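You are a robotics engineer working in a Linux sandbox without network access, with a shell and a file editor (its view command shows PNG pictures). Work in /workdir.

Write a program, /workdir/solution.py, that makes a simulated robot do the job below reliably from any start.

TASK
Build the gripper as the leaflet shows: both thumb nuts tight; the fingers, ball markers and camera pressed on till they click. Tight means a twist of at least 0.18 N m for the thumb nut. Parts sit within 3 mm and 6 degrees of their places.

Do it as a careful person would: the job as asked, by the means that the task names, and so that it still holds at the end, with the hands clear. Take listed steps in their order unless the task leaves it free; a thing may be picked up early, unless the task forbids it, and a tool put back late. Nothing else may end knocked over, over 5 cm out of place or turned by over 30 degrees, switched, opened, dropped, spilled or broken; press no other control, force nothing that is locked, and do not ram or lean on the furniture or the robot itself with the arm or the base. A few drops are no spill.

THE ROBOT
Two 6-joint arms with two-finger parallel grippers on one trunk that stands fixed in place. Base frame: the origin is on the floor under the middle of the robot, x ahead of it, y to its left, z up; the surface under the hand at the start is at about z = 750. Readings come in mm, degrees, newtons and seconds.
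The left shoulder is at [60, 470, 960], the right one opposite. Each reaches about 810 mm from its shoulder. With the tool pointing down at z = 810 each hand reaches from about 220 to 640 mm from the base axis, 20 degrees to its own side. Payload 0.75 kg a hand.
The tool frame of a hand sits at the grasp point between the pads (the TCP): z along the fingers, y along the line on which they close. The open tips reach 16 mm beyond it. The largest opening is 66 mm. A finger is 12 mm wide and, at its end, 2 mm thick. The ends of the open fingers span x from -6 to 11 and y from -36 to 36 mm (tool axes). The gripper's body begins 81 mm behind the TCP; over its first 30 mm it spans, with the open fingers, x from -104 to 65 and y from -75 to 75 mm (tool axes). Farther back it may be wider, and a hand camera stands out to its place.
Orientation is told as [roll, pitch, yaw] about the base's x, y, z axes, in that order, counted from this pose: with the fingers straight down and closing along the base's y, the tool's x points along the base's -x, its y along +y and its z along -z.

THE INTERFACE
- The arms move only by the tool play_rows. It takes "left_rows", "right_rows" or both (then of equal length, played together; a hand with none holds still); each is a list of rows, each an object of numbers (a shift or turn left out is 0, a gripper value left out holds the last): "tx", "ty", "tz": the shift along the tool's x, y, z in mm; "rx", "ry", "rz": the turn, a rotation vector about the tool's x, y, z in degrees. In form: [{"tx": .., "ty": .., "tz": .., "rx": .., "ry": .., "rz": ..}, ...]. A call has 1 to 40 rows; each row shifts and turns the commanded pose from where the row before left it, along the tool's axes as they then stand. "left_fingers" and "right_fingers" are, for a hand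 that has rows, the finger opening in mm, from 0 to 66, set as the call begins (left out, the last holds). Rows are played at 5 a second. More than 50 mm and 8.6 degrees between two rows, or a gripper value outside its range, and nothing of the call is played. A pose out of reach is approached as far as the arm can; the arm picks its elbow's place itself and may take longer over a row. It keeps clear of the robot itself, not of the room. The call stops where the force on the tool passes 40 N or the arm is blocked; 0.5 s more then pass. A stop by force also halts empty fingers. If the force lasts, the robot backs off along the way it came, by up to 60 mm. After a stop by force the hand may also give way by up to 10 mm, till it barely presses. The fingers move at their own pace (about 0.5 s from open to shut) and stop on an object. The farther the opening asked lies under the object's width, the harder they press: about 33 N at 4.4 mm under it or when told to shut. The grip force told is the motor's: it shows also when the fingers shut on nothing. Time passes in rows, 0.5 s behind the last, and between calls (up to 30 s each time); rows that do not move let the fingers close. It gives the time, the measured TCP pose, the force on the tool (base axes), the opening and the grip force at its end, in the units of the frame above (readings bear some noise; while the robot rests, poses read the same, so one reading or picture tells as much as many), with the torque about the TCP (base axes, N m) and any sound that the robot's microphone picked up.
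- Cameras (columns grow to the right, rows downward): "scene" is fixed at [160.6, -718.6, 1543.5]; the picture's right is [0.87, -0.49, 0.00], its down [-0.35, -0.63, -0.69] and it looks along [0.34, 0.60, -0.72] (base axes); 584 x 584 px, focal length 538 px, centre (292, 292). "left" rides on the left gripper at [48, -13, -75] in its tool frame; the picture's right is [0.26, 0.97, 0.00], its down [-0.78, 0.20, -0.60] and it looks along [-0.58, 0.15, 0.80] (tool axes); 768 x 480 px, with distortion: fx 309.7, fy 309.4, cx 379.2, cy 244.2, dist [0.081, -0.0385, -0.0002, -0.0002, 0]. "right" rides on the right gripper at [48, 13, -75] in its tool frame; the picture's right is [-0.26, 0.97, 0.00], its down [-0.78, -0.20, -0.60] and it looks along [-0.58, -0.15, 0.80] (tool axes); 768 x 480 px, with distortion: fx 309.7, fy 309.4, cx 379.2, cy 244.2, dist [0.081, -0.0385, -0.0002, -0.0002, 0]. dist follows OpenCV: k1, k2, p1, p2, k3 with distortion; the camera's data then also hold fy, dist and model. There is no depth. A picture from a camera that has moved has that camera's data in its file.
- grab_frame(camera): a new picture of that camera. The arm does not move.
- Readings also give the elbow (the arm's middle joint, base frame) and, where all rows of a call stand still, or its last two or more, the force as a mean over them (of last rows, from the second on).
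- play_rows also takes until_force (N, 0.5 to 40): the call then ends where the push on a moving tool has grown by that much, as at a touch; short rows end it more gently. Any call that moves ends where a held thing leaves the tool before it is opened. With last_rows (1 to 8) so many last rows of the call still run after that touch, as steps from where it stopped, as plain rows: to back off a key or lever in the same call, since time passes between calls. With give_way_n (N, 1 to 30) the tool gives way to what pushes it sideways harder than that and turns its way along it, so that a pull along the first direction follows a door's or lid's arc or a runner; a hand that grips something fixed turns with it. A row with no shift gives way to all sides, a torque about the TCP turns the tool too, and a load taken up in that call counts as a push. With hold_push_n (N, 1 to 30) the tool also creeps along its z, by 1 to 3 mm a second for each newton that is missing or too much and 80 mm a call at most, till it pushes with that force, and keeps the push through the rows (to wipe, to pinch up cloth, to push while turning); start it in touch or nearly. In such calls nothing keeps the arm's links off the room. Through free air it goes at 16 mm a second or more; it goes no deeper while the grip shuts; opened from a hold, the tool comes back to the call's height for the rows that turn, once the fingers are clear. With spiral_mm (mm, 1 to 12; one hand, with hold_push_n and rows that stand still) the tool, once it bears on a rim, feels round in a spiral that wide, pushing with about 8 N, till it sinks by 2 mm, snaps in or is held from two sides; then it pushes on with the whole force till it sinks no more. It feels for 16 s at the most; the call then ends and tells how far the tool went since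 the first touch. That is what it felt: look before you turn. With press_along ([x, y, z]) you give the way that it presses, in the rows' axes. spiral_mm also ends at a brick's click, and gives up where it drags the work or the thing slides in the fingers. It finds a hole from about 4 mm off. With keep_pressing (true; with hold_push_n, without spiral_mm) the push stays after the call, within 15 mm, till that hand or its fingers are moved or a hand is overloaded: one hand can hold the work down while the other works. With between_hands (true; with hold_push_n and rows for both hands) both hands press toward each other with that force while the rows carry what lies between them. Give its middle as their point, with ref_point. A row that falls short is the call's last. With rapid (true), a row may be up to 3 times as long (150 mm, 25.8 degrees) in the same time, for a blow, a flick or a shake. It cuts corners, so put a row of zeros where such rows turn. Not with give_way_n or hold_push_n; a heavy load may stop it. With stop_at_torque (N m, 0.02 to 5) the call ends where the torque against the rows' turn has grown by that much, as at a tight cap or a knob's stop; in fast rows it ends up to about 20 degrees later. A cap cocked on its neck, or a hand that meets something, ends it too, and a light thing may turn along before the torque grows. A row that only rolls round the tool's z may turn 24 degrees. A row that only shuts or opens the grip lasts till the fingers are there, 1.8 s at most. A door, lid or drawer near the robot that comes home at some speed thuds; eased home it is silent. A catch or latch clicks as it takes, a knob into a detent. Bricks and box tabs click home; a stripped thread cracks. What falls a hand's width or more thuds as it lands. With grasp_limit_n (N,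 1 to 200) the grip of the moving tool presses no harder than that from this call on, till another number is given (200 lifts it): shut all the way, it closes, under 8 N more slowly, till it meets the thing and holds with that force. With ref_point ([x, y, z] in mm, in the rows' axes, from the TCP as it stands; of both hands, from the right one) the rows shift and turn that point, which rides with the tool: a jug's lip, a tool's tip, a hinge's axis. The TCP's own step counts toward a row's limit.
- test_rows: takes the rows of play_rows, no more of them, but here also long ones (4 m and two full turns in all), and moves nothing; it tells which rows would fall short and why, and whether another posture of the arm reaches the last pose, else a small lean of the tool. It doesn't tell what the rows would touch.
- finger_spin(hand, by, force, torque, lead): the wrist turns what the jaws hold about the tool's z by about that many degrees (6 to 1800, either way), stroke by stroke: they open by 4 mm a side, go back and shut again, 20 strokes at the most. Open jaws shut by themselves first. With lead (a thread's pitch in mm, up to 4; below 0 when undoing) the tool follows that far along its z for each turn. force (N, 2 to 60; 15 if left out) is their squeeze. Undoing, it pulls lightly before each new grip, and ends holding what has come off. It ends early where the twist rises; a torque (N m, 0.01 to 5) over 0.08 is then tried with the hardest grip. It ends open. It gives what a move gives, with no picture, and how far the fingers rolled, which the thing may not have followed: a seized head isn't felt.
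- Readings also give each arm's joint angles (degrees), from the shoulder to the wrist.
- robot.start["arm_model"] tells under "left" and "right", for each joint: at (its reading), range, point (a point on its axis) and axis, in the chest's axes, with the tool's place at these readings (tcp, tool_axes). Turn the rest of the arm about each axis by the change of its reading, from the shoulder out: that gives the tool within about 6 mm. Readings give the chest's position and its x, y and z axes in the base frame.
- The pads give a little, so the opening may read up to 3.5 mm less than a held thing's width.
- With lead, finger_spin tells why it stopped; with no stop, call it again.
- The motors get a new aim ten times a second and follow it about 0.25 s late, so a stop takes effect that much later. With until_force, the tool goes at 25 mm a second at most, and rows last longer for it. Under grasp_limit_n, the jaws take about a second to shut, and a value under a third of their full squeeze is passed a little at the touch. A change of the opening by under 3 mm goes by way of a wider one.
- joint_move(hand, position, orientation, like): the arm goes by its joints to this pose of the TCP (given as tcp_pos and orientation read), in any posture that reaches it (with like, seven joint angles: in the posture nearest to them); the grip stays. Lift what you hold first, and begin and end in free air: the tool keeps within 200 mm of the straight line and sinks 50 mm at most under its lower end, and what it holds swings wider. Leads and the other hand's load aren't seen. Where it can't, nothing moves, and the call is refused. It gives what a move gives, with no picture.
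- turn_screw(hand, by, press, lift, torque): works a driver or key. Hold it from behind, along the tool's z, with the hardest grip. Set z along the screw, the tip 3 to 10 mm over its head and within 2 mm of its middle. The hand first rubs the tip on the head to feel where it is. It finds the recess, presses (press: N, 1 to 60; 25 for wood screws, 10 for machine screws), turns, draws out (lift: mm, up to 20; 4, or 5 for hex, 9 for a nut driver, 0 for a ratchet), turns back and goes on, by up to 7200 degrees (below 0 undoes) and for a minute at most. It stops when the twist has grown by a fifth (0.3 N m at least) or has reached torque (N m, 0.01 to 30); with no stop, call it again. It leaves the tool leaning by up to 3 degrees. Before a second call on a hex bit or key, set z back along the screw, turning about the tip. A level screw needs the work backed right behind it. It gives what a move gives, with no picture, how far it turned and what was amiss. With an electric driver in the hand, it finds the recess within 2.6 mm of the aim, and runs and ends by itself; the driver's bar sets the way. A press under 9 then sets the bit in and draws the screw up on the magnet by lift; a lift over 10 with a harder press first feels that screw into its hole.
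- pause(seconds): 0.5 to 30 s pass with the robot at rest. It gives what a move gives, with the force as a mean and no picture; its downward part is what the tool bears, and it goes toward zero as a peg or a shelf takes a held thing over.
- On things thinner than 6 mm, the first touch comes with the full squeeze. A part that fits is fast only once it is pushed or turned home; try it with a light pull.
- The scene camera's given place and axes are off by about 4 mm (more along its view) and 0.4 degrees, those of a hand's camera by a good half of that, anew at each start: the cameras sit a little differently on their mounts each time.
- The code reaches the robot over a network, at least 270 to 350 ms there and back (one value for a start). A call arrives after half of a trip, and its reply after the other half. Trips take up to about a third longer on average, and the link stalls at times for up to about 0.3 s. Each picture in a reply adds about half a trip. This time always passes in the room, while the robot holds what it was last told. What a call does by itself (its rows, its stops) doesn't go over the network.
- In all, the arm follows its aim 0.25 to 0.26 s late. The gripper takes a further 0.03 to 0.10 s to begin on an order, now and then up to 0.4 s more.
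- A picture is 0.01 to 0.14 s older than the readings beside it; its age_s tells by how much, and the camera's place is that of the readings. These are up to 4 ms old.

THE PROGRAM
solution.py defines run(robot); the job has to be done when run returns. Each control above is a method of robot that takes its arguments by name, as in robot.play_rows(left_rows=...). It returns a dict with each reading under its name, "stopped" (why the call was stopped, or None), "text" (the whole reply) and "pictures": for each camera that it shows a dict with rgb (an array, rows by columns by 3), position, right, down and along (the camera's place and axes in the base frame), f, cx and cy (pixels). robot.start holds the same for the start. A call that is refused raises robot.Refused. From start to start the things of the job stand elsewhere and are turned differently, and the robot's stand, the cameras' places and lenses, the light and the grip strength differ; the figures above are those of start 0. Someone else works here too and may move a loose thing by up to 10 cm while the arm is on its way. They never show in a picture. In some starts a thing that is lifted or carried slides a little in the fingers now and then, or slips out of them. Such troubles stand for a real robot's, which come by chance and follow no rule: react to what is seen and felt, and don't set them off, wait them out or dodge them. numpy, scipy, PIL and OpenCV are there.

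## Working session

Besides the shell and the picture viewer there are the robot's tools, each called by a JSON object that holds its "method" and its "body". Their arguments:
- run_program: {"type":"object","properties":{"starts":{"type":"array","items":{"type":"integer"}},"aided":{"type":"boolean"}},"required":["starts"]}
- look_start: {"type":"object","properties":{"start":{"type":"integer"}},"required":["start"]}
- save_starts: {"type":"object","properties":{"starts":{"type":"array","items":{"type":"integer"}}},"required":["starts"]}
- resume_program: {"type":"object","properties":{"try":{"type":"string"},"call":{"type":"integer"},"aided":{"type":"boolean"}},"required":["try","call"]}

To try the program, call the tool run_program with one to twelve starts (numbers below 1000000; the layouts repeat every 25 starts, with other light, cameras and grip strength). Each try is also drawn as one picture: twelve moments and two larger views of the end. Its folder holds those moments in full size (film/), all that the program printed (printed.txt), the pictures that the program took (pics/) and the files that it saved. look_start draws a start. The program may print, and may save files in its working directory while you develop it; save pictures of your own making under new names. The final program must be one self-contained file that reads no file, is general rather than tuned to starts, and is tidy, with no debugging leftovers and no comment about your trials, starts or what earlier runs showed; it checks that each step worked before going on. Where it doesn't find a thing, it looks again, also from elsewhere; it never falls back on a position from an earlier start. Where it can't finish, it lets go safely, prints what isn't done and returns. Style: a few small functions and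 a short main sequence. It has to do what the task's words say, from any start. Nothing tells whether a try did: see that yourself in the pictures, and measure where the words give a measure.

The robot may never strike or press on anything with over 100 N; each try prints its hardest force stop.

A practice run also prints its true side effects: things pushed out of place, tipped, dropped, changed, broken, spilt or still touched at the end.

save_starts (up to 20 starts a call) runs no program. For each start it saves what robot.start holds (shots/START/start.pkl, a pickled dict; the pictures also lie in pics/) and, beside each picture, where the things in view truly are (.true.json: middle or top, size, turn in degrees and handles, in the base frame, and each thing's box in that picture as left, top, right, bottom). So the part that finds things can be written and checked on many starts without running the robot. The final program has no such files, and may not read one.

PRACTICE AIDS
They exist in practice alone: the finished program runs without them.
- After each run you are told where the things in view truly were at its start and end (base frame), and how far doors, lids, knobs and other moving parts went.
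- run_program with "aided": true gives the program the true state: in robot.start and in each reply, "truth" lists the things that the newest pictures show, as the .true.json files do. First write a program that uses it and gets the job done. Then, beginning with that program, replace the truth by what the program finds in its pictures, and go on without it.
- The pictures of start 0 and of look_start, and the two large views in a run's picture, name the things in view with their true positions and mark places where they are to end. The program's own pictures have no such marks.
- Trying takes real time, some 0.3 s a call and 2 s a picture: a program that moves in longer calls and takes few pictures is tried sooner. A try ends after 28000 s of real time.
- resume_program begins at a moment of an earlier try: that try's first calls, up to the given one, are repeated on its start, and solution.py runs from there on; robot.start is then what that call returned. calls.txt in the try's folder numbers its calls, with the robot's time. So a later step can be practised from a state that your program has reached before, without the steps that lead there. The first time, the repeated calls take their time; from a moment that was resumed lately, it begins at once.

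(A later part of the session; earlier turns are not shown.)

```bash
cd /workdir; cat src/e_find.py src/f_arm.py
```

```text
# ---------------------------------------------------------------- finding


class Cues:
    """A shot, made smaller: how much each pixel looks like each paint, and like an edge of each of eight directions."""

    MARGIN = 120

    def __init__(self, shot, scale):
        image = cv2.resize(shot.smooth, None, fx=scale, fy=scale, interpolation=cv2.INTER_AREA)
        free = cv2.resize(shot.free.astype(np.float32), None, fx=scale, fy=scale, interpolation=cv2.INTER_AREA) > 0.9
        self.scale = scale
        self.paints = self.padded(paint_maps(image / shot.white) * free)
        ways = edge_maps(image, shot.grain * scale) * free
        self.edges = self.padded(ways - 0.5 * np.roll(ways, 4, axis=0))
        self.busy = self.padded(np.minimum(*(np.array([cv2.blur(way, (11, 11)) for way in half]) for half in (ways[:4], ways[4:]))).max(0)[None])[0]

    def padded(self, maps):
        return np.pad(maps.astype(np.float32), ((0, 0), (self.MARGIN,) * 2, (self.MARGIN,) * 2))

    def cells(self, pixels, reach=0):
        """Rows and columns of the maps for pixels of the shot."""
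        cells = ((pixels[..., ::-1] + 0.5) * self.scale - 0.5).round().astype(int) + self.MARGIN
        return cells.clip(reach, np.array(self.busy.shape) - reach - 1)


def cues_of(shot, scale):
    if scale not in shot.cues:
        shot.cues[scale] = Cues(shot, scale)
    return shot.cues[scale]


def paint_maps(image):
    hue, purity, light = np.moveaxis(cv2.cvtColor(image.astype(np.float32), cv2.COLOR_RGB2HSV), 2, 0)
    grey = np.interp(purity * np.minimum(light / 0.3, 1), (0.22, 0.38), (1, 0))

    def tint(middle, width, least):
        return np.interp(np.abs(wrap(hue - middle)), (width, width + 7), (1, 0)) * np.interp(purity, (least - 0.12, least), (0, 1))

    return np.array([grey, grey * np.interp(light, (0.3, 0.45), (1, 0)), grey * np.interp(light, (0.4, 0.6), (0, 1)),
                     tint(48, 11, 0.35), tint(23, 8, 0.45), tint(358, 11, 0.42), tint(220, 14, 0.5), tint(135, 35, 0.28)])


def edge_maps(image, grain):
    along, down = (cv2.Sobel(image, cv2.CV_32F, *order) / 8 for order in ((1, 0), (0, 1)))
    xx, yy, xy = (along * along).mean(2), (down * down).mean(2), (along * down).mean(2)
    energy, angle = np.hypot(xx - yy, 2 * xy), 0.5 * np.arctan2(2 * xy, xx - yy)
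    strength = energy / (energy + (1.2 * grain + 0.018 * image.mean(2)) ** 2)
    return np.array([cv2.dilate(strength * np.cos(angle - k * math.pi / 8) ** 8, np.ones((3, 3))) for k in range(8)])


def seen_spots(shot, shape, pose, others=()):
    """The pixels and paints of the spots of a shape that face the camera."""
    local = inv(shot.pose) @ pose
    eye = inv(local)[:3, 3]
    rays = eye - shape.spots[:, :3]
    spots = shape.spots[(rays * shape.spots[:, 3:6]).sum(1) > 0.2 * np.linalg.norm(rays, axis=1)]
    for other, other_pose in [(shape, pose), *others]:
        if len(spots):
            to_other = inv(other_pose) @ pose
            spots = spots[~other.hides(apply(to_other, spots[:, :3]), apply(to_other, eye))]
    return shot.pixels(apply(local, spots[:, :3])), spots[:, 6].astype(int)


def colour_match(shot, shape, pose, others=()):
    pixels, paint = seen_spots(shot, shape, pose, others)
    shown = shot.sees(pixels)
    if shown.sum() < 3:
        return 0.5
    cues = cues_of(shot, 1.0)
    rows, columns = cues.cells(pixels[shown]).T
    return float(cues.paints[paint[shown], rows, columns].mean())


def slide_template(shot, cues, shape, pose, reach):
    """Move the shape's look across the picture, up to `reach` cells each way. Gives the best score and its shift in pixels."""
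    _, pixels, normal, _, weight = outline(shot, shape, pose, every=len(shape.edges) // 130 + 1, whole=True)
    spots, paint = seen_spots(shot, shape, pose)
    every = len(spots) // 14 + 1
    way = (np.arctan2(normal[:, 1], normal[:, 0]) * 8 / np.pi).round().astype(int) % 8
    score = 0
    for maps, layer, where, share in ((cues.edges, way, pixels, 0.6 * weight / (weight.sum() + 1e-9)),
                                      (cues.paints, paint[::every], spots[::every], np.full(len(paint[::every]), 0.4 / max(1, len(paint[::every]))))):
        rows, columns = (cues.cells(where, reach) - reach).T
        windows = np.lib.stride_tricks.sliding_window_view(maps, (2 * reach + 1,) * 2, axis=(1, 2))
        score = score + np.tensordot(share.astype(np.float32), windows[layer, rows, columns], 1)
    row, column = np.unravel_index(score.argmax(), score.shape)
    return float(score[row, column]), np.array([column - reach, row - reach]) / cues.scale


def scan(shot, kind, spots, rests):
    """Rough poses for a kind of part near these spots of the table: (score, pose), best first."""
    shape, size, spacing, found = kind.shape, kind.shape.size, kind.spacing, []
    for spot in spots:
        seen = apply(inv(shot.pose), spot + (0, 0, min(shape.middle[2], 25)))
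        pixel, zoom = shot.pixels(seen), shot.focal[0] / max(seen[2], 40)
        if seen[2] < 40 or not shot.sees(pixel + zoom * spacing / 2 * np.array([[0, 0], [1, 0], [-1, 0], [0, 1], [0, -1]])).any():
            continue
        cues = cues_of(shot, min(1.0, 2.0 ** round(math.log2(kind.detail / (size * zoom)))))
        reach = min(int(0.62 * spacing * zoom * cues.scale) + 2, 50)
        wide = reach + int(0.3 * size * zoom * cues.scale)
        row, column = cues.cells(pixel, wide)
        around = np.s_[row - wide:row + wide + 1, column - wide:column + wide + 1]
        if cues.busy[around].max() < 0.15 or cv2.blur(cues.paints[PAINTS.index(kind.paint)][around], (3, 3)).max() < 0.5:
            continue
        for rest in rests:
            upright = abs(rest[2, 2]) > 0.99
            span = 360 if not upright else 360 / kind.turns if kind.turns else 1
            for yaw in np.arange(0, span, 10 if size < 100 else 6):
                pose = shift(*spot) @ turn(z=yaw) @ rest
                score, offset = slide_template(shot, cues, shape, pose, reach)
                found.append((score, moved_in_picture(shot, pose, apply(pose, shape.middle), offset)))
    return sorted(found, key=lambda item: -item[0])


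def moved_in_picture(shot, pose, point, offset):
    """The pose, shifted level so that its point moves by this offset in the picture."""
    pixel = shot.pixels(apply(inv(shot.pose), point)) + offset
    ray = shot.pose[:3, :3] @ np.r_[(pixel - shot.centre) / shot.focal, 1]
    return shift(*(shot.pose[:3, 3] + ray * (point[2] - shot.pose[2, 3]) / min(ray[2], -0.05) - point)) @ pose


def rest_poses(kind, fallen):
    """The ways that a part can lie, with its middle over the origin."""
    shape, rests = kind.shape, []
    for way in [np.eye(4)] + [turn(*angles) for angles in kind.falls] * fallen:
        corners = apply(way, corners_of(shape))
        rests.append(shift(*-apply(way, shape.middle)[:2], -corners[:, 2].min()) @ way)
    return rests


def corners_of(shape):
    """Points on the outside of a shape's blocks: their corners, or eight round each end."""
    points = []
    for *block, is_round in shape.blocks:
        ring = [(np.cos(a), np.sin(a)) for a in np.arange(8) * np.pi / 4] if is_round else itertools.product((-1, 1), repeat=2)
        points += [np.array(block[:3]) + np.array(block[3:]) * (x, y, z) for x, y in ring for z in (-1, 1)]
    return np.array(points)


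class Thing:
    """A part as it was seen."""

    def __init__(self, kind, pose, score=0.0):
        self.kind, self.shape, self.pose, self.score = kind, kind.shape, pose, score
        self.sure = score > 0.66
        self.missed = []  # tool poses at which a grasp has failed

    @property
    def upright(self):
        return self.pose[2, 2] > 0.9

    @property
    def middle(self):
        return apply(self.pose, self.shape.middle)


def fit_thing(shot, kind, pose, others=()):
    """Fit a rough pose of a part that lies about."""
    loose = kind.wobble if pose[2, 2] > 0.99 else (3, 6)
    prior = belief(pose, 12, 12, loose[0], loose[1], loose[1], 10, axes=np.eye(4))
    pose, match, _ = refine(shot, [(kind.shape, np.eye(4))], pose, prior, others, spans=(9, 5, 3, 2))
    shown = len(outline(shot, kind.shape, pose)[0]) / (len(outline(shot, kind.shape, pose, whole=True)[0]) + 1e-9)
    colour = colour_match(shot, kind.shape, pose, others)
    return Thing(kind, pose, match * min(1, 0.35 + 0.8 * colour) * min(1, 0.4 + 0.8 * shown) - 0.003 * surprise(pose, prior))


def spots_near(middle, radius, spacing):
    steps = spacing * np.arange(-(radius // spacing) - 1, radius // spacing + 2)
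    return [np.array([middle[0] + x, middle[1] + y, TABLE]) for x in steps for y in steps if math.hypot(x, y) < radius + spacing / 2]


def detect(shot, kind, spots, fallen=False, count=4, others=()):
    """Things of this kind near these spots of the table, best first."""
    rough = []
    for score, pose in scan(shot, kind, [spot + (0, 0, kind.wobble[0]) for spot in spots], rest_poses(kind, fallen)):
        if score < 0.4 or len(rough) == 3 * count:
            break
        near = [other for other in rough if norm(apply(other, kind.shape.middle) - apply(pose, kind.shape.middle)) < 25]
        if len(near) < (3 if count > 2 else 6) and all(max(np.divide(gap_between(other, pose), (5, 15))) > 1 for other in near):
            rough.append(pose)
    return distinct([fit_thing(shot, kind, pose, others) for pose in rough])


def distinct(things):
    """The things, best first, without those that stand where a better one does."""
    kept = []
    for thing in sorted(things, key=lambda thing: -thing.score):
        if not any(overlap(thing, other) for other in kept):
            kept.append(thing)
    return kept


def overlap(a, b):
    def inside(one, other):
        return (np.abs(apply(inv(other.pose), one.middle) - other.shape.middle) < other.shape.high - other.shape.middle + 4).all()
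    return inside(a, b) or inside(b, a)


def find_leaflet(picture):
    """The leaflet, which leans back facing the robot, by the layout of its print."""
    shot, layout, found = Shot(picture, camera_pose(picture)), np.ones((60, 84), np.float32), []
    for left, right, low, high in LEAFLET_PRINT:
        layout[low // 5:high // 5, left // 5 + 42:right // 5 + 42] = 0
    layout, grey = cv2.GaussianBlur(layout, (0, 0), 1), cv2.GaussianBlur((shot.rgb / shot.white).min(2).clip(0.45, 1), (0, 0), 1.2)
    across, up = np.meshgrid(np.arange(-548, 550, 5), np.arange(2, 300, 5))
    for x, yaw in itertools.product(range(540, 840, 8), range(-105, -74, 2)):
        plane = shift(x, 0, TABLE) @ turn(z=yaw) @ turn(x=63)
        pixels = shot.pixels(apply(inv(shot.pose) @ plane, np.dstack([across, up, 0 * up])))
        scores = cv2.matchTemplate(cv2.remap(grey, pixels.astype(np.float32), None, cv2.INTER_LINEAR), layout, cv2.TM_CCOEFF_NORMED)
        found.append(Thing(LEAFLET, plane @ shift(5 * scores.argmax() - 340), float(scores.max())))
    return max(found, key=lambda thing: thing.score)

# ---------------------------------------------------------------- the arms

SIDES = {"left": 1, "right": -1}
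UPPER_ARM, FOREARM, HAND = np.array([59.55, 0, 300]), 300.0, 199.75
REACH = 595.0
LIMITS = np.array([[-170, -100, 14, -125, 10, -166], [170, 66, 172, 125, 121, 166]])
SAG = np.array([0, -1.15, -0.55, 0, -0.05, 0])           # degrees from a resting joint to its command
FRICTION = np.array([0.2, 0.65, 0.5, 0.25, 0.22, 0.45])  # degrees by which a moving joint trails
STIFFNESS = np.array([150, 160, 160, 20, 20, 10])        # N m a radian


def shoulder(side):
    return np.array([60, 470 * SIDES[side], 960.0])


def links(side, q):
    """The frames of the six joints and of the tool."""
    spin = -SIDES[side]
    steps = (shift(*shoulder(side)) @ turn(z=spin * q[0]), turn(y=q[1]), shift(*UPPER_ARM) @ turn(y=q[2]),
             shift(z=FOREARM) @ turn(z=spin * q[3]), turn(y=q[4]), turn(z=spin * q[5]), shift(z=HAND))
    return list(itertools.accumulate(steps, np.matmul))


def tool_at(side, q):
    return links(side, q)[-1]


def wrist_of(side, tool):
    return tool[:3, 3] - HAND * tool[:3, 2] - shoulder(side)


def joints_for(side, tool):
    wrist, upper, spin = wrist_of(side, tool), norm(UPPER_ARM), -SIDES[side]
    span = np.clip(norm(wrist), 60, upper + FOREARM - 0.01)
    kink = heading(UPPER_ARM[[2, 0]])
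    swing = heading(wrist)
    lean = heading((wrist[2], norm(wrist[:2]))) - kink - acos((upper ** 2 + span ** 2 - FOREARM ** 2) / (2 * upper * span))
    bend = 180 + kink - acos((upper ** 2 + FOREARM ** 2 - span ** 2) / (2 * upper * FOREARM))
    rest = (turn(z=swing) @ turn(y=lean + bend)).T @ tool
    return np.array([spin * swing, lean, bend, spin * heading(rest[:, 2]), acos(rest[2, 2]), spin * heading((-rest[2, 0], rest[2, 1]))])


def strain(side, tool):
    """How awkward a pose is for the arm: 0 is easy, infinite is out of reach."""
    span = norm(wrist_of(side, tool))
    if span > REACH:
        return np.inf
    q = joints_for(side, tool)
    if (q < LIMITS[0]).any() or (q > LIMITS[1]).any():
        return np.inf
    return (max(0, span - 560) / 25) ** 2 + (max(0, abs(q[5]) - 140) / 20) ** 2 + (max(0, 30 - q[4]) / 15) ** 2 + (q[3] / 90) ** 2


def give(side, q, point, force):
    """By how many degrees the commands must lie beyond the joints for the hand to push with this force at this point."""
    frames = links(side, q)
    axes = [frame[:3, 1] if k in (1, 2, 4) else -SIDES[side] * frame[:3, 2] for k, frame in enumerate(frames[:6])]
    torque = [np.cross(point - frame[:3, 3], force) @ axis / 1000 for frame, axis in zip(frames, axes)]
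    return np.degrees(torque / STIFFNESS)


def read_pose(reply, side):
    pose = shift(*reply[side + "_tcp_pos"])
    pose[:3, :3] = Rotation.from_euler("xyz", reply[side + "_orientation"], degrees=True).as_matrix()
    return pose @ DOWN


def camera_pose(picture):
    pose = shift(*picture["position"])
    pose[:3, :3] = Rotation.from_matrix(np.array([picture["right"], picture["down"], picture["along"]]).T).as_matrix()
    return pose


class Trouble(Exception):
    """Something did not work."""


class Arm:
    """One arm. `errors` holds the offsets of its six joint readings and of its camera's mount."""

    def __init__(self, robot, side, errors):
        self.robot, self.side, self.errors = robot, side, errors
        self.mount = inv(read_pose(robot.start, side)) @ camera_pose(robot.start["pictures"][side])
        self.load, self.origin = None, None  # the part in the jaws, and the tool's pose when it was taken
        self.sag, self.white, self.clicked = SAG, None, False
        self.note(robot.start)
        self.command, self.astray = self.raw, True

    def note(self, reply):
        self.raw = joints_for(self.side, read_pose(reply, self.side))
        self.gap = reply[self.side + "_finger_gap"]
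        self.reply = reply
        self.clicked |= "click" in reply["text"]

    @property
    def q(self):
        return self.raw + self.errors[:6]

    @property
    def pose(self):
        return tool_at(self.side, self.q)

    def camera(self, change=np.zeros(12)):
        return tool_at(self.side, self.q + change[:6]) @ self.mount @ untwist(self.errors[6:] + change[6:])

    def play(self, commands, fingers=None, **options):
        """Send joint commands as rows. False if the robot stopped on the way."""
        rows, last = [], tool_at(self.side, self.command)
        for q in commands:
            goal = tool_at(self.side, q)
            count = int(max(np.divide(gap_between(last, goal), (49, 8.4)))) + 1
            for pose in [blend(last, goal, (k + 1) / count) for k in range(count)]:
                rows.append(dict(zip(("tx", "ty", "tz", "rx", "ry", "rz"), twist(inv(last) @ pose).round(4).tolist())))
                last = pose
        if fingers is not None:
            options[self.side + "_fingers"] = float(np.clip(fingers, 0, 66))
        for first in range(0, len(rows), 40):
            self.note(self.robot.play_rows(**{self.side + "_rows": rows[first:first + 40]}, **options))
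            stopped = bool(self.reply["stopped"]) or "short" in self.reply["text"]
            self.command, self.astray = self.raw if stopped else commands[-1], self.astray or stopped
            if self.load is not None and self.gap < 4:
                raise Trouble("it slipped out of the jaws")
            if stopped:
                return False
        return True

    def jump(self, q):
        """Go by the joints, in free air. This also makes the command known again."""
        command = q - self.errors[:6] + self.sag
        goal = tool_at(self.side, command)
        angles = Rotation.from_matrix((goal @ DOWN)[:3, :3]).as_euler("xyz", degrees=True)
        try:
            self.note(self.robot.joint_move(hand=self.side, position=goal[:3, 3].tolist(), orientation=angles.tolist(),
                                            like=np.insert(command, 2, 0).tolist()))
        except self.robot.Refused:
            log("jump refused")  #LOG
            return
        self.astray = bool(self.reply["stopped"])
        self.command = self.raw if self.astray else command

    def follow(self, path, fingers=None, extra=0.0):
        """Go through these joint angles, with commands that lead each joint by its friction, and by `extra` more."""
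        lead, here, commands = np.clip(self.command - self.raw, self.sag - 1.6 * FRICTION, self.sag + 1.6 * FRICTION), self.q, []
        for q in path:
            lead = np.clip(lead + 2.5 * (q - here), np.minimum(lead, self.sag - FRICTION), np.maximum(lead, self.sag + FRICTION))
            commands.append(q - self.errors[:6] + lead)
            here = q
        return self.play(np.array(commands) + extra, fingers)

    def line(self, goal, step=20.0, start=None, angle=6.0):
        """Joint angles along a straight line of the tool."""
        start = self.pose if start is None else start
        count = int(max(np.divide(gap_between(start, goal), (step, angle)))) + 1
        return [joints_for(self.side, blend(start, goal, (k + 1) / count)) for k in range(count)]

    def slide(self, goal, step=20.0):
        return self.follow(self.line(goal, step))

    def set_fingers(self, opening):
        self.play([self.command] * 3, opening)
```

```bash
cd /workdir; cat src/g_hand.py src/h_plan.py
```

```text
# ---------------------------------------------------------------- the hand's own shape

# Sections of one finger: z, x from, x to, and its inner and outer side (from the gripping face).
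FINGER_SECTIONS = np.array([[16, -5, 8.5, 0, 2.5], [0, -8, 12, 0, 7], [-20, -16, 17, 2, 14], [-40, -25, 23, 4, 21],
                            [-55, -30, 30, 5, 25], [-81, -25, 25, 0, 25]])
FINGER_OUTLINE = np.array([[-2, 0, 16.5], [8, 0, 16.5], [8, 2.5, 16.5], [-28, 9, -53], [-28, 25, -53], [19, 5, -39],
                           [23, 20, -45], [24, 7, -56], [26, 25, -57], [0, 8, -68], [15, 25, -70]])
PAD = np.array([1.5, 0, 8])  # the middle of a grip, from the TCP
APPROACH = 65.0              # how far back along its fingers the hand waits before a grip


@functools.lru_cache(256)
def hand_balls(opening):
    """Balls (x, y, z, radius) that cover the hand, in the tool's axes."""
    balls = []
    for z in (16, 12, 8, 4, 0, -6, -12, -18, -25, -32, -40, -48, -56, -66, -76):
        low, high, inner, outer = (np.interp(-z, -FINGER_SECTIONS[:, 0], column) for column in FINGER_SECTIONS.T[1:])
        middle, half = (low + high) / 2, (high - low) / 2
        across = [(middle + part * half, inner) for part in (-1, -0.5, 0, 0.5, 1)] + [(middle + part * half, outer) for part in (-0.7, 0, 0.7)]
        balls += [(x, k * (opening / 2 + y), z, 0) for x, y in across for k in (-1, 1)]
    balls += [(x, y, -97, 16) for x in (-12, 12) for y in np.linspace(-61, 61, 9)]
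    balls += [(54, y, -78, 14) for y in (-13, 13)] + [(35, 0, -90, 12)]
    balls += [(x, y, z, 22) for x, z in ((-83, -120), (-80, -140), (-50, -145)) for y in (-8, 8)]
    balls += [(0, 0, z, 42) for z in (-135, -170, -205)]
    return np.array(balls, float)


def take_shot(arm):
    """A new picture of the arm's camera, with the fingers marked as hiding what is behind them."""
    picture = arm.robot.grab_frame(camera=arm.side)["pictures"][arm.side]
    shot = Shot(picture, arm.camera(), arm.white)
    arm.white = shot.white
    for k in (-1, 1):
        shot.cover(apply(inv(shot.pose) @ arm.pose, (FINGER_OUTLINE + (0, arm.gap / 2, 0)) * (1, k, 1)), 5)
    return shot


def view_pose(arm, target, distance, ray=(0, 0, -1), fits=lambda tool: True):
    """A tool pose from which the camera sees the target along (about) this ray, clear of the fingers."""
    sight = arm.mount[:3, :3] @ (0, -0.33, 1)
    outward, options = heading(target - shoulder(arm.side)), []
    for swing, tilt, roll in itertools.product((0, -40, 40), range(-10, 65, 10), range(-150, 151, 30)):
        tool = turn(z=outward + swing) @ turn(y=-tilt) @ DOWN @ turn(z=roll)
        way = tool[:3, :3] @ sight / norm(sight)
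        tool[:3, 3] = target - distance * way - tool[:3, :3] @ arm.mount[:3, 3]
        cost = strain(arm.side, tool) + (acos(way @ ray / norm(ray)) / 12) ** 2
        if cost < np.inf:
            options.append((cost + np.abs(joints_for(arm.side, tool) - arm.q)[3:].sum() / 150, tool))
    return next((tool for _, tool in sorted(options, key=lambda option: option[0]) if fits(tool)), None)


class Gauge:
    """A Kalman filter for the errors of both arms' readings and for the pose of the base, fed by pictures of the base."""

    ARM_SPREAD = [0.7, 0.7, 0.7, 2.5, 2.5, 2.5, 2.2, 2.2, 2.2, 0.3, 0.3, 0.3]
    NOISE = np.diag(np.square([0.5, 0.5, 0.5, 0.2, 0.2, 0.12]))

    def __init__(self):
        self.errors = np.zeros(24)
        self.spread = np.diag(np.square(self.ARM_SPREAD * 2 + [40, 40, 2, 0.1, 0.1, 10]))
        self.base = None

    def share(self, side):
        return slice(0, 12) if side == "left" else slice(12, 24)

    def loosen(self, distance, angle):
        self.spread[24:, 24:] += np.diag(np.square([distance, distance, 0, 0, 0, angle]))

    def rates(self, arm):
        """How the base's apparent pose changes with each unknown."""
        rates, seen = np.zeros((6, 30)), inv(self.base) @ arm.camera()
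        changes = [twist(seen @ inv(arm.camera(step)) @ self.base) / 0.01 for step in 0.01 * np.eye(12)]
        rates[:, self.share(arm.side)], rates[:, 24:] = np.array(changes).T, np.eye(6)
        return rates

    def prior(self, arm):
        rates = self.rates(arm)
        return self.base, np.linalg.inv(rates @ self.spread @ rates.T + self.NOISE)

    def learn(self, arm, pose, stiffness):
        """Take in a fit that was made with `prior`. Gives the fitted pose as the corrected camera sees it."""
        weight, seen = self.prior(arm)[1], inv(arm.camera()) @ pose
        gain = self.spread @ self.rates(arm).T @ weight
        change = gain @ twist(inv(self.base) @ pose)
        self.spread -= gain @ (np.linalg.inv(weight) - np.linalg.inv(stiffness)) @ gain.T
        self.spread[:24, :24] += np.diag(np.square(0.015 * np.array(self.ARM_SPREAD * 2)))
        self.errors += change[:24]
        self.base = self.base @ untwist(change[24:])
        return arm.camera() @ seen

# ---------------------------------------------------------------- planning


def clearance(balls, things):
    """The least gap between balls (x, y, z, radius) and things."""
    least = 40.0
    for thing in things:
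        shape, local = thing.shape, apply(inv(thing.pose), balls[:, :3])
        near = (np.abs(local - shape.middle) - (shape.high - shape.middle)).max(1) - balls[:, 3] < least
        if near.any():
            off, is_round = np.abs(local[near, None] - shape.blocks[:, :3]), shape.blocks[:, 6] > 0
            off[:, is_round, 0] = np.hypot(off[:, is_round, 0], off[:, is_round, 1])
            out = off - shape.blocks[:, 3:6]
            out[:, is_round, 1] = -100
            gaps = np.linalg.norm(out.clip(0), axis=2) + out.max(2).clip(None, 0)
            least = min(least, (gaps.min(1) - balls[near, 3]).min())
    return least


def placed(pose, balls):
    return np.c_[apply(pose, balls[:, :3]), balls[:, 3]]


def balls_of(thing):
    edges = thing.shape.edges[::len(thing.shape.edges) // 80 + 1]
    return placed(thing.pose, np.r_[edges[:, [0, 1, 2, 12]], np.pad(corners_of(thing.shape), ((0, 0), (0, 1)))])


def arm_balls(arm):
    return hand_balls(66) if arm.load is None else np.r_[hand_balls(round(arm.gap)), balls_of(arm.load)]


def lowest(balls):
    return (balls[:, 2] - balls[:, 3]).min()


def crowding(gap, wanted):
    return np.inf if gap < 0 else 6 * max(0, 1 - gap / wanted) ** 2


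def tilt_of(tool):
    return acos(-tool[2, 2])


def alike(kind):
    """The turns after which a part looks the same."""
    count = kind.turns or 24
    return [turn(z=360 * k / count) for k in range(count)]


def cheapest(options, more):
    """The least (cost, option), where `more` gives each option's further cost, which is slow to reckon."""
    best = np.inf, None
    for cost, option in sorted(options, key=lambda item: item[0]):
        if cost >= best[0]:
            break
        best = min(best, (cost + more(option), option), key=lambda item: item[0])
    return best


class Grasp:
    """A way to hold a part: `tool` is the tool's pose in the part's axes."""

    def __init__(self, point, way, width, pitch, back, slack, cost):
        self.tool = shift(*point) @ turn(z=way - 90) @ DOWN @ turn(y=pitch) @ shift(*-PAD) @ shift(z=-back)
        self.width, self.pitch, self.cost = width, pitch, cost + 0.4 * back + (20 - slack) / 4
        self.opening, self.release = min(66, width + slack), min(66, width + 8)


@functools.cache
def grasps_of(kind):
    grasps = []
    for (rank, (point, way, width)), half, pitch, back, slack in itertools.product(
            enumerate(kind.grips), (0, 180) if kind.turns == 1 else (0,), range(-150, 151, 10), (0, 2.5, 5, 7), (20, 9)):
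        grasp = Grasp(point, way + half, width, pitch, back, slack, 0.5 * rank)
        tips = apply(grasp.tool, [(1.5, side * (width / 2 - 1.5), 14.7) for side in (-1, 1)])
        if kind.shape.inside(tips).all() and clearance(placed(grasp.tool, hand_balls(width)), [Thing(kind, np.eye(4))]) > -1:
            grasps.append(grasp)
    return grasps


def room_cost(side, tool, opening, things, floor):
    """The cost of the things and the table that crowd the hand at this pose and on its way there."""
    balls = hand_balls(opening) + np.outer(16 - hand_balls(opening)[:, 2], (0, 0, 0, 0.05))
    cost = crowding(lowest(placed(tool, balls)) - floor, 2.5) + strain(side, tool @ shift(z=-APPROACH)) / 3
    if cost == np.inf:
        return cost
    return cost + crowding(min(clearance(placed(tool @ shift(z=-back), balls), things) for back in (0, 20, 45)), 9)


def pick_pose(side, thing, grasp, things):
    """The cheapest (cost, tool pose) to take a thing with this grasp. Closing jaws may turn the thing a little into line."""
    kind, options = thing.kind, []
    slants = [(0, 0)] if not kind.turns and thing.upright else itertools.product(kind.yields[0], kind.yields[1])
    for (yaw, roll), same in itertools.product(slants, alike(kind)):
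        tool = thing.pose @ same @ grasp.tool
        if tool[2, 2] < -0.2:
            pad, across = apply(tool, PAD), np.cross(tool[:3, 1], (0, 0, 1))
            tool = shift(*pad) @ turn(z=yaw) @ turn(*roll * across) @ shift(*-pad) @ tool
            cost = (yaw / 10) ** 2 + (roll / 5) ** 2 + (tilt_of(tool) / 35) ** 2 + (tool[2, 1] / 0.25) ** 2
            options.append((cost + strain(side, tool) + 8 * sum(max(np.divide(gap_between(tool, old), (12, 20))) < 1 for old in thing.missed), tool))
    floor = max(TABLE, min(lowest(balls_of(thing)), TABLE + 4))
    return cheapest(options, lambda tool: room_cost(side, tool, grasp.opening, things, floor)
                    + crowding(clearance(placed(tool, hand_balls(grasp.opening)), [thing]), 2.5))


def put_pose(side, grasp, poses, things, lean):
    """The cheapest (cost, pose) of these (cost, pose) for a held part. `lean` is the hand's tilt that costs one."""
    options = [(cost + strain(side, pose @ grasp.tool) + (grasp.pitch / lean) ** 2, pose) for cost, pose in poses]
    return cheapest(options, lambda pose: room_cost(side, pose @ grasp.tool, grasp.release, things, TABLE))


class Carry:
    """A plan to take a thing and to put it down at `goal`."""

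    def __init__(self, side, thing, grasp):
        self.side, self.thing, self.grasp = side, thing, grasp
        self.cost, self.tool, self.goal = np.inf, None, None


def plan_carry(thing, goals, things, lean, most=90, through=()):
    """The cheapest way for either arm to bring a thing to one of the goals, a list of (cost, pose)."""
    def rest_of(plan):
        cost, plan.tool = pick_pose(plan.side, thing, plan.grasp, things)
        if cost < np.inf:
            more, plan.goal = put_pose(plan.side, plan.grasp, goals, things, lean)
            cost += more - (plan.grasp.pitch / lean) ** 2 + max((strain(plan.side, pose @ plan.grasp.tool) for pose in through), default=0)
        return cost

    sides = [side for side in SIDES if norm(thing.middle - shoulder(side)) < 830]
    cost, plan = cheapest([(grasp.cost + (grasp.pitch / lean) ** 2, Carry(side, thing, grasp))
                           for side in sides for grasp in grasps_of(thing.kind) if abs(grasp.pitch) <= most], rest_of)
    if plan:
        plan.cost = cost
    return plan


def base_costs(places, points):
    """For places of the base (x, y, yaw), the cost of coming near these points or the table's edge."""
    x, y, yaw = np.moveaxis(places.astype(np.float32)[..., None], -2, 0)
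    cos, sin, right, ahead = np.cos(np.radians(yaw)), np.sin(np.radians(yaw)), points[:, 0] - x, points[:, 1] - y
    gap = np.maximum(np.abs(cos * right + sin * ahead) - BASE.shape.high[0], np.abs(cos * ahead - sin * right) - BASE.shape.high[1]).min(-1)
    near_edge = (x - np.abs(cos) * BASE.shape.high[0] - np.abs(sin) * BASE.shape.high[1])[..., 0]
    return ((30 - gap).clip(0) / 8) ** 2 + ((195 - near_edge).clip(0) / 12) ** 2


def work_cost(places):
    """How hard it is for both arms to work from above on the base at these places (x, y, yaw)."""
    along = 75 * np.stack([np.cos(np.radians(places[..., 2])), np.sin(np.radians(places[..., 2]))], -1)
    spans = [np.linalg.norm(places[..., :2] + k * along - shoulder(side)[:2], axis=-1) for side, k in (("left", 0), ("right", 1), ("right", -1))]
    return sum(((span - 545).clip(0) / 12) ** 2 for span in spans)


def plan_slide(base, things, seed):
    """Poses along which the base can slide between the parts to a good place for the work; none if it is in one."""
    points = np.concatenate([distant(balls_of(thing)[:, :2], 12) for thing in things if norm(thing.middle[:2] - (400, 20)) < 450]).astype(np.float32)
    random, start = np.random.default_rng(seed), np.r_[base[:2, 3], heading(base[:3, 0])]
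    if work_cost(start) < 6:
        return []
    best, spread = np.linspace(start, (285, -30, start[2] + wrap(70 - start[2], 180)), 4), np.array([[0, 0, 0], [70, 70, 45], [70, 70, 45], [15, 20, 20]])
    for scale in (1, 1, 0.7, 0.5, 0.3, 0.15):
        stops = best + scale * spread * random.normal(size=(500, 4, 3)) * random.random((500, 1, 1))
        places = np.concatenate([np.linspace(stops[:, k], stops[:, k + 1], 9) for k in range(3)])
        crowd = base_costs(places, points)
        length = np.linalg.norm(np.diff(stops, axis=1), axis=2).sum(1)
        best = stops[np.argmin(crowd.max(0) + crowd.mean(0) + crowd[-1] + work_cost(stops[:, 3]) + length / 100)]
    log("slide", best.ravel(), base_costs(np.concatenate([np.linspace(best[k], best[k + 1], 4) for k in range(3)]), points))  #LOG
    places = [np.linspace(a, b, int(max(norm((b - a)[:2]) / 9, abs(b - a)[2] / 3)) + 2)[1:] for a, b in zip(best, best[1:])]
    return [shift(x, y, base[2, 3]) @ turn(z=yaw) for x, y, yaw in np.concatenate(places)]


def raised(side, tool, height):
    """The pose that much higher, drawn in where the arm would not reach it."""
    tool = shift(z=max(0, height)) @ tool
    wrist = wrist_of(side, tool)
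    spare = math.sqrt(max(0, REACH ** 2 - wrist[2] ** 2)) / norm(wrist[:2])
    return shift(*wrist[:2] * min(0, spare - 1)) @ tool if height > 0 else tool


def route(arm, goal, things):
    """Joint angles that lead up, over the things and down to the goal."""
    balls, start, routes = arm_balls(arm), arm.pose, []
    near = norm((goal - start)[:2, 3]) < 70 and gap_between(start, goal)[1] < 30
    for height in (0,) * near + (95, 130, 165, 210):
        up, over = (raised(arm.side, tool, TABLE + height - lowest(placed(tool, balls))) for tool in (start, goal))
        first, last = joints_for(arm.side, up), joints_for(arm.side, over)
        count = int(max(gap_between(up, over)[0] / 28, np.abs(last - first).max() / 5.5)) + 2
        middle = [first + (last - first) * (1 - math.cos(math.pi * (k + 1) / count)) / 2 for k in range(count)]
        swept = [placed(tool_at(arm.side, q), balls) for q in middle]
        gap = min(min(clearance(points, things), lowest(points) - TABLE - height + 40) for points in swept)
        routes.append((gap, arm.line(up, 25) + middle + arm.line(goal, 16, over)))
        if gap > (22 if height else 4):
            break
    return max(routes, key=lambda item: item[0])[1]
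```

```bash
cd /workdir; cat src/i_bench.py src/j_moves.py
```

```text
# ---------------------------------------------------------------- the bench


class Bench:
    """What the program knows of the table: the base, the parts built onto it and those that lie about."""

    def __init__(self, robot):
        self.robot, self.gauge = robot, Gauge()
        self.arms = {side: Arm(robot, side, self.gauge.errors[self.gauge.share(side)]) for side in SIDES}
        self.leaflet, self.loose, self.built = find_leaflet(robot.start["pictures"]["scene"]), [], {}
        self.base_lost = False
        self.lost_at = None  # where a part that is missing was last known to be

    def assembly(self):
        base = self.gauge.base
        return [] if base is None else [Thing(BASE, base)] + [Thing(step.kind, base @ place) for step, place in self.built.items()]

    def things(self, without=None):
        """All that the hand must keep clear of."""
        fixed = [] if without is not None and without.kind is BASE else self.assembly()
        return [self.leaflet, *fixed, *(thing for thing in self.loose if thing is not without and thing.score > 0.55)]

    def members(self):
        return [(BASE.shape, np.eye(4))] + [(step.kind.shape, place) for step, place in self.built.items()]


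def park_pose(side):
    return shift(250, SIDES[side] * 560, 1080) @ DOWN


def go(bench, arm, goal, opening=None):
    """Bring the tool to a pose in free air, with the other arm out of the way."""
    for other in bench.arms.values():
        if other is not arm and gap_between(other.pose, park_pose(other.side))[0] > 40:
            travel(bench, other, park_pose(other.side))
    travel(bench, arm, goal, opening)


def travel(bench, arm, goal, opening=None):
    for _ in range(3):
        if arm.astray:
            arm.jump(joints_for(arm.side, raised(arm.side, arm.pose, 8)))
        if arm.follow(route(arm, goal, bench.things(arm.load)), opening) and gap_between(arm.pose, goal)[0] < 25:
            return
        log("travel stopped", arm.reply["text"][:300], twist(inv(goal) @ arm.pose))  #LOG
        arm.astray = True
    raise Trouble(f"the {arm.side} arm was stopped on its way")


def look(bench, arm, target, distance, ray=(0, 0, -1)):
    """A shot of the target from about this distance and direction, or None if the arm can't get there."""
    def fits(tool):
        balls = placed(tool, arm_balls(arm))
        return lowest(balls) > TABLE + (85 if distance > 190 else 70) and clearance(balls, bench.things()) > 30

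    tool = view_pose(arm, np.array(target, float), distance, ray, fits)
    if tool is not None:
        go(bench, arm, tool, 66 if arm.load is None else None)
        return take_shot(arm)


def nearer_arm(bench, point):
    return bench.arms["left" if point[1] > 0 else "right"]


def slanted(azimuth, slope):
    """A ray that looks down and, by this slope, toward this azimuth."""
    return apply(turn(z=azimuth), (slope, 0, -1))


def held(arm):
    """The arm's load, as something that hides what is behind it."""
    return [] if arm.load is None else [(arm.load.shape, arm.pose @ arm.load.pose)]


def measure_base(bench, arm, shot, slack=(1.2, 0.6)):
    """Fit the assembly in a shot and learn from it. Gives the base's pose as this camera sees it, or None."""
    gauge, members, spread = bench.gauge, bench.members(), bench.gauge.spread.copy()
    for more, tries, spans in ((slack, 1, (8, 4, 2)), (slack, 4, (12, 6, 3, 2)), ((8, 4), 14, (16, 9, 4, 2))):
        gauge.loosen(*more)
        prior = gauge.prior(arm)
        pose, match, stiffness = best_fit(shot, members, prior, held(arm), tries, spans)
        log("  base", arm.side, round(match, 2), twist(inv(gauge.base) @ pose), round(surprise(pose, prior), 1))  #LOG
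        keep(shot, "base", [(s, pose @ p) for s, p in members] + held(arm))  #LOG
        if match > (0.58 if tries == 1 else 0.5) and surprise(pose, prior) < 40:
            return gauge.learn(arm, pose, stiffness)
    gauge.spread = spread


def find_base(bench):
    """Look over the middle of the table till the base is seen."""
    last = (450, 20) if bench.gauge.base is None else bench.gauge.base[:2, 3]
    for offset, side in itertools.product([(0, 0), (40, 130), (40, -130), (-100, 0), (0, 280), (0, -280)], SIDES):
        arm, middle = bench.arms[side], np.add(last, offset)
        shot = look(bench, arm, (*middle, TABLE), 330, slanted(heading(np.subtract(middle, shoulder(side)[:2])), 0.35))
        for thing in detect(shot, BASE, spots_near(middle, 170, BASE.spacing), count=2)[:2] if shot else []:
            log("base?", round(thing.score, 2), twist(thing.pose))  #LOG
            if thing.score > 0.3 and confirm_base(bench, arm, thing.pose):
                bench.base_lost = False
                return
    raise Trouble("the base was not found")


def confirm_base(bench, arm, pose):
    """Take a closer look at what may be the base."""
    gauge = bench.gauge
    before, spread = gauge.base, gauge.spread.copy()
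    flat = shift(*pose[:2, 3], TABLE if before is None else before[2, 3]) @ turn(z=heading(pose[:3, 0]))
    gauge.base = flat
    shot = look(bench, arm, apply(flat, (0, 0, 25)), 260, slanted(heading(flat[:3, 3] - shoulder(arm.side)), 0.5))
    for gauge.base in (flat, flat @ turn(z=180)) if shot else ():
        gauge.loosen(12, 4)
        if settle_base(bench, arm, shot):
            return True
    gauge.base, gauge.spread = before, spread
    return False


def settle_base(bench, arm, shot):
    """Like measure_base, for a shot in which the base may lie far from where it is expected."""
    gauge = bench.gauge
    pose, match, _ = best_fit(shot, bench.members(), belief(gauge.base, 14, 14, 7, 2.5, 2.5, 4), tries=25, spans=(14, 8, 4, 2))
    pose, match, stiffness = refine(shot, bench.members(), pose, gauge.prior(arm), spans=(3, 2))
    log("  settle", arm.side, round(match, 2), twist(inv(gauge.base) @ pose))  #LOG
    keep(shot, "settle", [(s, pose @ p) for s, p in bench.members()])  #LOG
    if match > 0.6:
        gauge.learn(arm, pose, stiffness)
    return match > 0.6


def calibrate(bench, arm):
    """Learn an arm's errors from views of the base from all sides."""
    good = 0
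    for azimuth in (0, 75, 150, 210, 285, 20, 110, 250, 330, 180):
        middle = apply(bench.gauge.base, (0, 0, 20))
        shot = look(bench, arm, middle, 230 if good else 280, slanted(heading(middle - shoulder(arm.side)) + azimuth, 0.7))
        if shot:
            seen = good > 1 and measure_base(bench, arm, shot, (0.1, 0.05)) is not None
            good += seen or settle_base(bench, arm, shot)
        if good == 6:
            return True
    return False


def table_cells(bench):
    """Points all over the part of the table that the arms can reach."""
    cells = [np.array([x, y, TABLE]) for y in range(-675, 676, 45) for x in range(235, 830, 45)]
    return [cell for cell in cells if min(norm(cell - shoulder(side)) for side in SIDES) < 810
            and clearance(np.array([[*cell, 0]]), [bench.leaflet]) > 10]


def in_sight(bench, shot, cell, distance):
    points = cell + np.array([(-18, -18, 0), (18, -18, 0), (-18, 18, 0), (18, 18, 0), (0, 0, 45)])
    seen = apply(inv(shot.pose), points)
    return (norm(seen[0]) < distance and (seen[:, 2] > 0.55 * norm(seen[0])).all() and shot.sees(shot.pixels(seen)).all()
            and not any(hidden(shot, cell + (0, 0, 15), thing) for thing in bench.things() if thing.shape.size > 100))


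def hidden(shot, point, thing):
    to_own = inv(thing.pose)
    return thing.shape.hides(apply(to_own, [point]), apply(to_own, shot.pose[:3, 3]))[0]


def notice(bench, shot, kinds, cells, fallen):
    """Add the parts that a shot shows near these cells to the loose ones."""
    fixed = [bench.leaflet] + bench.assembly()
    for kind in kinds:
        spots = cells if kind.spacing < 60 else distant(cells, 60)
        for thing in detect(shot, kind, spots, fallen, count=5):
            core = np.array([[*thing.middle, 0]])
            if thing.score > 0.42 and clearance(core, fixed) > 3 and not any(hidden(shot, thing.middle, other) for other in fixed[:2]):
                bench.loose.append(thing)
    bench.loose = distinct(bench.loose)


def sweep(bench, kinds, cells, distance, fallen=False, swing=0):
    """Look at these cells of the table, first ones first, and notice parts. Pauses after each look."""
    under = [Thing(BASE, bench.gauge.base)]
    cells = [cell for cell in cells if clearance(np.array([[*cell + (0, 0, 5), 0]]), under) > 0]
    while cells:
        target = np.mean([cell for cell in cells if norm(cell - cells[0]) < 0.4 * distance], axis=0)
        arm = nearer_arm(bench, target)
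        shot = look(bench, arm, target, distance, slanted(heading(target - shoulder(arm.side)) + swing, 0.45))
        shown = [norm(cell - target) < 40 or cell is cells[0] or bool(shot) and in_sight(bench, shot, cell, 1.35 * distance) for cell in cells]
        if shot:
            notice(bench, shot, kinds, list(itertools.compress(cells, shown)), fallen)
            keep(shot, "sweep", [(t.shape, t.pose) for t in bench.loose])  #LOG
        log("sweep", arm.side, target, bool(shot), sum(shown), len(cells))  #LOG
        cells = [cell for cell, done in zip(cells, shown) if not done]
        yield


def survey(bench):
    """Find the base, learn the arms' errors and look for all parts."""
    for side, arm in bench.arms.items():
        arm.jump(joints_for(side, park_pose(side)))
    again = find_leaflet(bench.robot.grab_frame(camera="scene")["pictures"]["scene"])
    bench.leaflet = max(bench.leaflet, again, key=lambda thing: thing.score)
    find_base(bench)
    for arm in bench.arms.values():
        if not calibrate(bench, arm):
            find_base(bench)
            calibrate(bench, arm)
        log("errors", arm.errors, twist(bench.gauge.base))  #LOG
    for _ in sweep(bench, PARTS, table_cells(bench), 300):
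        pass


# ---------------------------------------------------------------- fine moves


def miss(arm, goal, points):
    """How far these points (tool axes) lie beside where the goal would have them, at the most."""
    return np.linalg.norm((apply(arm.pose, points) - apply(goal, points))[:, :2], axis=1).max()


def creep(arm, goal, way, points, tolerance, tries=3):
    """Stop exactly at a pose, with every joint ready to go on in the direction `way`.

    Joints with friction can't make small corrections, so each try backs off and comes again with a better command.
    """
    q = joints_for(arm.side, goal)
    ahead = joints_for(arm.side, shift(*6 * np.array(way)) @ goal) - q
    sense = np.where(ahead < 0, -1, 1)
    back = sense * np.maximum(np.abs(ahead), 0.55)
    for k in range(tries):
        end = q - arm.errors[:6] + arm.sag + FRICTION * sense
        if not arm.play([end - back - 2 * FRICTION * sense] * 2 + [end - back * part for part in np.linspace(0.8, 0, 6)]):
            return
        off = gap_between(arm.pose, goal)[0]
        arm.sag = np.clip(arm.sag + (q - arm.q) * (0.85 if off > 2.2 else 0.5), SAG - 2, SAG + 2)
        log("   creep", round(miss(arm, goal, points), 2), twist(inv(goal) @ arm.pose))  #LOG
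        if miss(arm, goal, points) < tolerance * (1 + 0.25 * k) and off < 2.5:
            return


def retreat(arm, opening):
    """Open the jaws and draw the hand back along its fingers."""
    arm.load = None
    arm.set_fingers(opening)
    arm.slide(arm.pose @ shift(z=-APPROACH), 9)


# ---------------------------------------------------------------- searching


def refit(bench, shot, thing):
    """Mend a thing's pose from a close shot. False if it is not there any more."""
    others = [(other.shape, other.pose) for other in bench.things(thing)[1:] if norm(other.middle - thing.middle) < 130]
    fits = [fit_thing(shot, thing.kind, thing.pose, others)]
    if fits[0].score < 0.7:
        fits += detect(shot, thing.kind, spots_near(thing.middle, 25, 25), True, 2, others)[:1]
    best = max(fits, key=lambda fit: fit.score + 0.04 * (fit is fits[0]))
    log("  refit", thing.kind.name, [round(fit.score, 2) for fit in fits], twist(inv(thing.pose) @ best.pose), error_of(best))  #LOG
    keep(shot, "refit", [(best.shape, best.pose)])  #LOG
    if best.score < (0.45 if thing.sure else 0.55):
        bench.loose.remove(thing)
        return False
    thing.pose, thing.score, thing.sure = best.pose, max(best.score, 0.6), True
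    return True


def inspect(bench, kind, least):
    """Take a closer look at doubtful parts of this kind, likeliest first. Pauses after each look."""
    for thing in sorted(bench.loose, key=lambda thing: -thing.score):
        if thing.kind is kind and not thing.sure and thing.score > least:
            arm = nearer_arm(bench, thing.middle)
            ray = slanted(heading(thing.middle - shoulder(arm.side)), 0.6)
            shot = look(bench, arm, thing.middle, 160 + kind.shape.size / 3, ray) or look(bench, arm, thing.middle, 240, ray)
            if shot:
                refit(bench, shot, thing)
            else:
                bench.loose.remove(thing)
            yield


def search(bench, kind, lost_at):
    """Look for parts of a kind, first near where one was lost and then all over the table. Pauses after each look."""
    middle = bench.gauge.base[:3, 3] if lost_at is None else lost_at
    cells = sorted(table_cells(bench), key=lambda cell: norm(cell - middle))
    near = [cell for cell in cells if lost_at is not None and norm((cell - middle)[:2]) < 150]
    for area, distance, swing in ((near, 240, 0), (near, 220, 80), (cells, 290, 30), (cells, 250, -40)):
        for _ in sweep(bench, [kind], area, distance, True, swing):
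            yield
            yield from inspect(bench, kind, 0.52)
        yield from inspect(bench, kind, 0.45)


def locate(bench, kind):
    """The loose parts of this kind, after a search if some are missing."""
    wanted = sum(step.kind is kind and step not in bench.built for step in STEPS)
    for _ in itertools.chain([None], search(bench, kind, bench.lost_at)):
        found = [thing for thing in bench.loose if thing.kind is kind and thing.sure]
        if len(found) >= wanted:
            break
    bench.lost_at = None
    if not found:
        raise Trouble("it was not found")
    return sorted(found, key=lambda thing: -thing.score)[:wanted]


# ---------------------------------------------------------------- taking and putting down


def measure_load(arm, shot, first=False):
    """Mend the pose of the part in the hand from a shot."""
    load, pad = arm.load, arm.pose @ shift(*PAD)
    members, fits = [(load.shape, shift(*-PAD) @ load.pose)], []
    for spread, tries in (((2, 1, 1.5, 1.2, 3, 1.5) if first else (0.7, 0.4, 0.7, 0.6, 1.2, 0.6), 2), ((5, 1, 5, 2, 12, 3), 14)):
        fits.append(best_fit(shot, members, belief(pad, *spread), tries=tries, spans=(12, 7, 4, 2)))
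        if fits[0][1] > 0.62:
            break
    pose, match, _ = max(fits, key=lambda fit: fit[1] + 0.06 * (fit is fits[0]))
    log("  load", load.kind.name, [round(fit[1], 2) for fit in fits], twist(inv(pad) @ pose), "gap", arm.gap)  #LOG
    keep(shot, "load", [(load.shape, pose @ members[0][1])])  #LOG
    if match < 0.35:
        raise Trouble("it does not lie in the jaws as it should")
    load.pose = inv(arm.pose) @ pose @ members[0][1]


def check_place(bench, arm, thing):
    """Look from above a grasp whether the thing is still there, and mend its pose."""
    before, shot = thing.pose, take_shot(arm)
    if thing.kind is BASE:
        thing.pose = base_in(bench, arm, shot)
    elif not refit(bench, shot, thing):
        bench.lost_at = thing.middle
        raise Trouble("it is not where it was")
    if norm(thing.middle - apply(before, thing.shape.middle)) > 10 or gap_between(before, thing.pose)[1] > 12:
        raise Trouble("it lies otherwise than it seemed")


def base_in(bench, arm, shot):
    pose = measure_base(bench, arm, shot)
    if pose is None:
        bench.base_lost = True
        raise Trouble("the base is not where it was")
    return pose


def grip(bench, plan):
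    """Close the hand on the plan's thing."""
    arm, thing, grasp = bench.arms[plan.side], plan.thing, plan.grasp
    hold = inv(thing.pose) @ plan.tool
    above = shift(z=-min(APPROACH - 15, 24 - apply(inv(hold), corners_of(thing.shape))[:, 2].min()))
    go(bench, arm, plan.tool @ shift(z=-APPROACH), grasp.opening)
    check_place(bench, arm, thing)
    arm.slide(thing.pose @ hold @ above @ shift(z=-6), 12)
    creep(arm, thing.pose @ hold @ above, plan.tool[:3, 2], [PAD], 1.3)
    check_place(bench, arm, thing)
    tool = thing.pose @ hold
    if miss(arm, tool @ above, [PAD]) > 2:
        creep(arm, tool @ above, tool[:3, 2], [PAD], 1.3, 2)
    arm.slide(tool, 4)
    if (inv(tool) @ arm.pose)[2, 3] < -3:
        arm.slide(tool @ shift(z=-1), 1)
    slip = twist(inv(tool) @ arm.pose)
    arm.set_fingers(0)
    log("  at grasp", slip, "gap", arm.gap, grasp.width)  #LOG
    if not -5 < arm.gap - grasp.width < 2.5:
        thing.missed.append(plan.tool)
        retreat(arm, grasp.opening)
        raise Trouble("the grasp missed")
    arm.load, arm.origin = Thing(thing.kind, shift(-slip[0], 0, -slip[2]) @ inv(grasp.tool)), arm.pose


def pick(bench, plan):
    """Take the plan's thing and lift it."""
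    arm = bench.arms[plan.side]
    grip(bench, plan)
    bench.loose.remove(plan.thing)
    arm.slide(raised(arm.side, arm.pose, 45), 7)
    measure_load(arm, take_shot(arm), first=True)


def put_down(bench, plan):
    """Stand the held part on the table at the plan's goal."""
    arm = bench.arms[plan.side]
    load = arm.load
    go(bench, arm, shift(z=25) @ plan.goal @ inv(load.pose))
    measure_load(arm, take_shot(arm))
    tool = plan.goal @ inv(load.pose)
    creep(arm, shift(z=14) @ tool, (0, 0, -1), [PAD], 3, 2)
    arm.slide(shift(z=-1.5) @ tool, 2.5)
    pose = arm.pose @ load.pose
    log("  put", twist(inv(plan.goal) @ pose))  #LOG
    bench.loose.append(Thing(load.kind, shift(*pose[:2, 3], plan.goal[2, 3]) @ turn(z=heading(pose[:3, 0])), 0.8))
    retreat(arm, plan.grasp.opening)


def free_spots(bench, thing):
    """Poses (cost, pose) in which a part could stand on the table, in easy reach."""
    things, spots, radius = bench.things(thing), [], thing.shape.size / 2
    side = "left" if thing.middle[1] > 0 else "right"
    for x, y in itertools.product(range(260, 480, 35), range(0, 620, 40)):
        spot = np.array([x, SIDES[side] * y, TABLE])
        gap = clearance(np.array([[*spot, radius + 35]]), things)
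        spots.append((crowding(gap + 30, 60) + (x - 260) / 60 + abs(norm((spot - shoulder(side))[:2]) - 380) / 80, spot))
    spots = sorted(spots, key=lambda item: item[0])[:3]
    return [(cost, shift(*spot) @ turn(z=yaw)) for cost, spot in spots for yaw in range(0, 360, 30)]


def free_hands(bench):
    """After trouble: put a part that is still held back where it was taken, and let go."""
    for arm in bench.arms.values():
        if arm.load is not None:
            if arm.gap > 4 and arm.origin is not None:
                origin, arm.origin = arm.origin, None
                arm.slide(raised(arm.side, arm.pose, 35), 6)
                go(bench, arm, raised(arm.side, origin, 40))
                arm.slide(origin, 4)
            bench.lost_at, bench.base_lost = apply(arm.pose, PAD), bench.base_lost or arm.load.kind is BASE
            retreat(arm, min(66, arm.gap + 14))


def bring_base_near(bench, attempt):
    """Slide the base to where both arms can work on it from above. True once it is there."""
    base = Thing(BASE, bench.gauge.base)
    path = plan_slide(base.pose, bench.things(base), attempt)
    plan = path and plan_carry(base, [(0, path[-1])], bench.things(base), 30, 40, path[::2])
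    log("base plan", plan and (plan.side, plan.grasp.pitch, plan.grasp.width, round(plan.cost, 1), twist(plan.goal)))  #LOG
    if plan:
        arm = bench.arms[plan.side]
        grip(bench, plan)
        arm.origin = None
        try:
            arm.follow([joints_for(arm.side, shift(z=1) @ pose @ inv(arm.load.pose)) for pose in path])
        finally:
            bench.gauge.base = arm.pose @ arm.load.pose
            bench.gauge.base[2, 3] = base.pose[2, 3]
        retreat(arm, plan.grasp.opening)
        bench.base_lost = not confirm_base(bench, arm, bench.gauge.base)
    return not path
```

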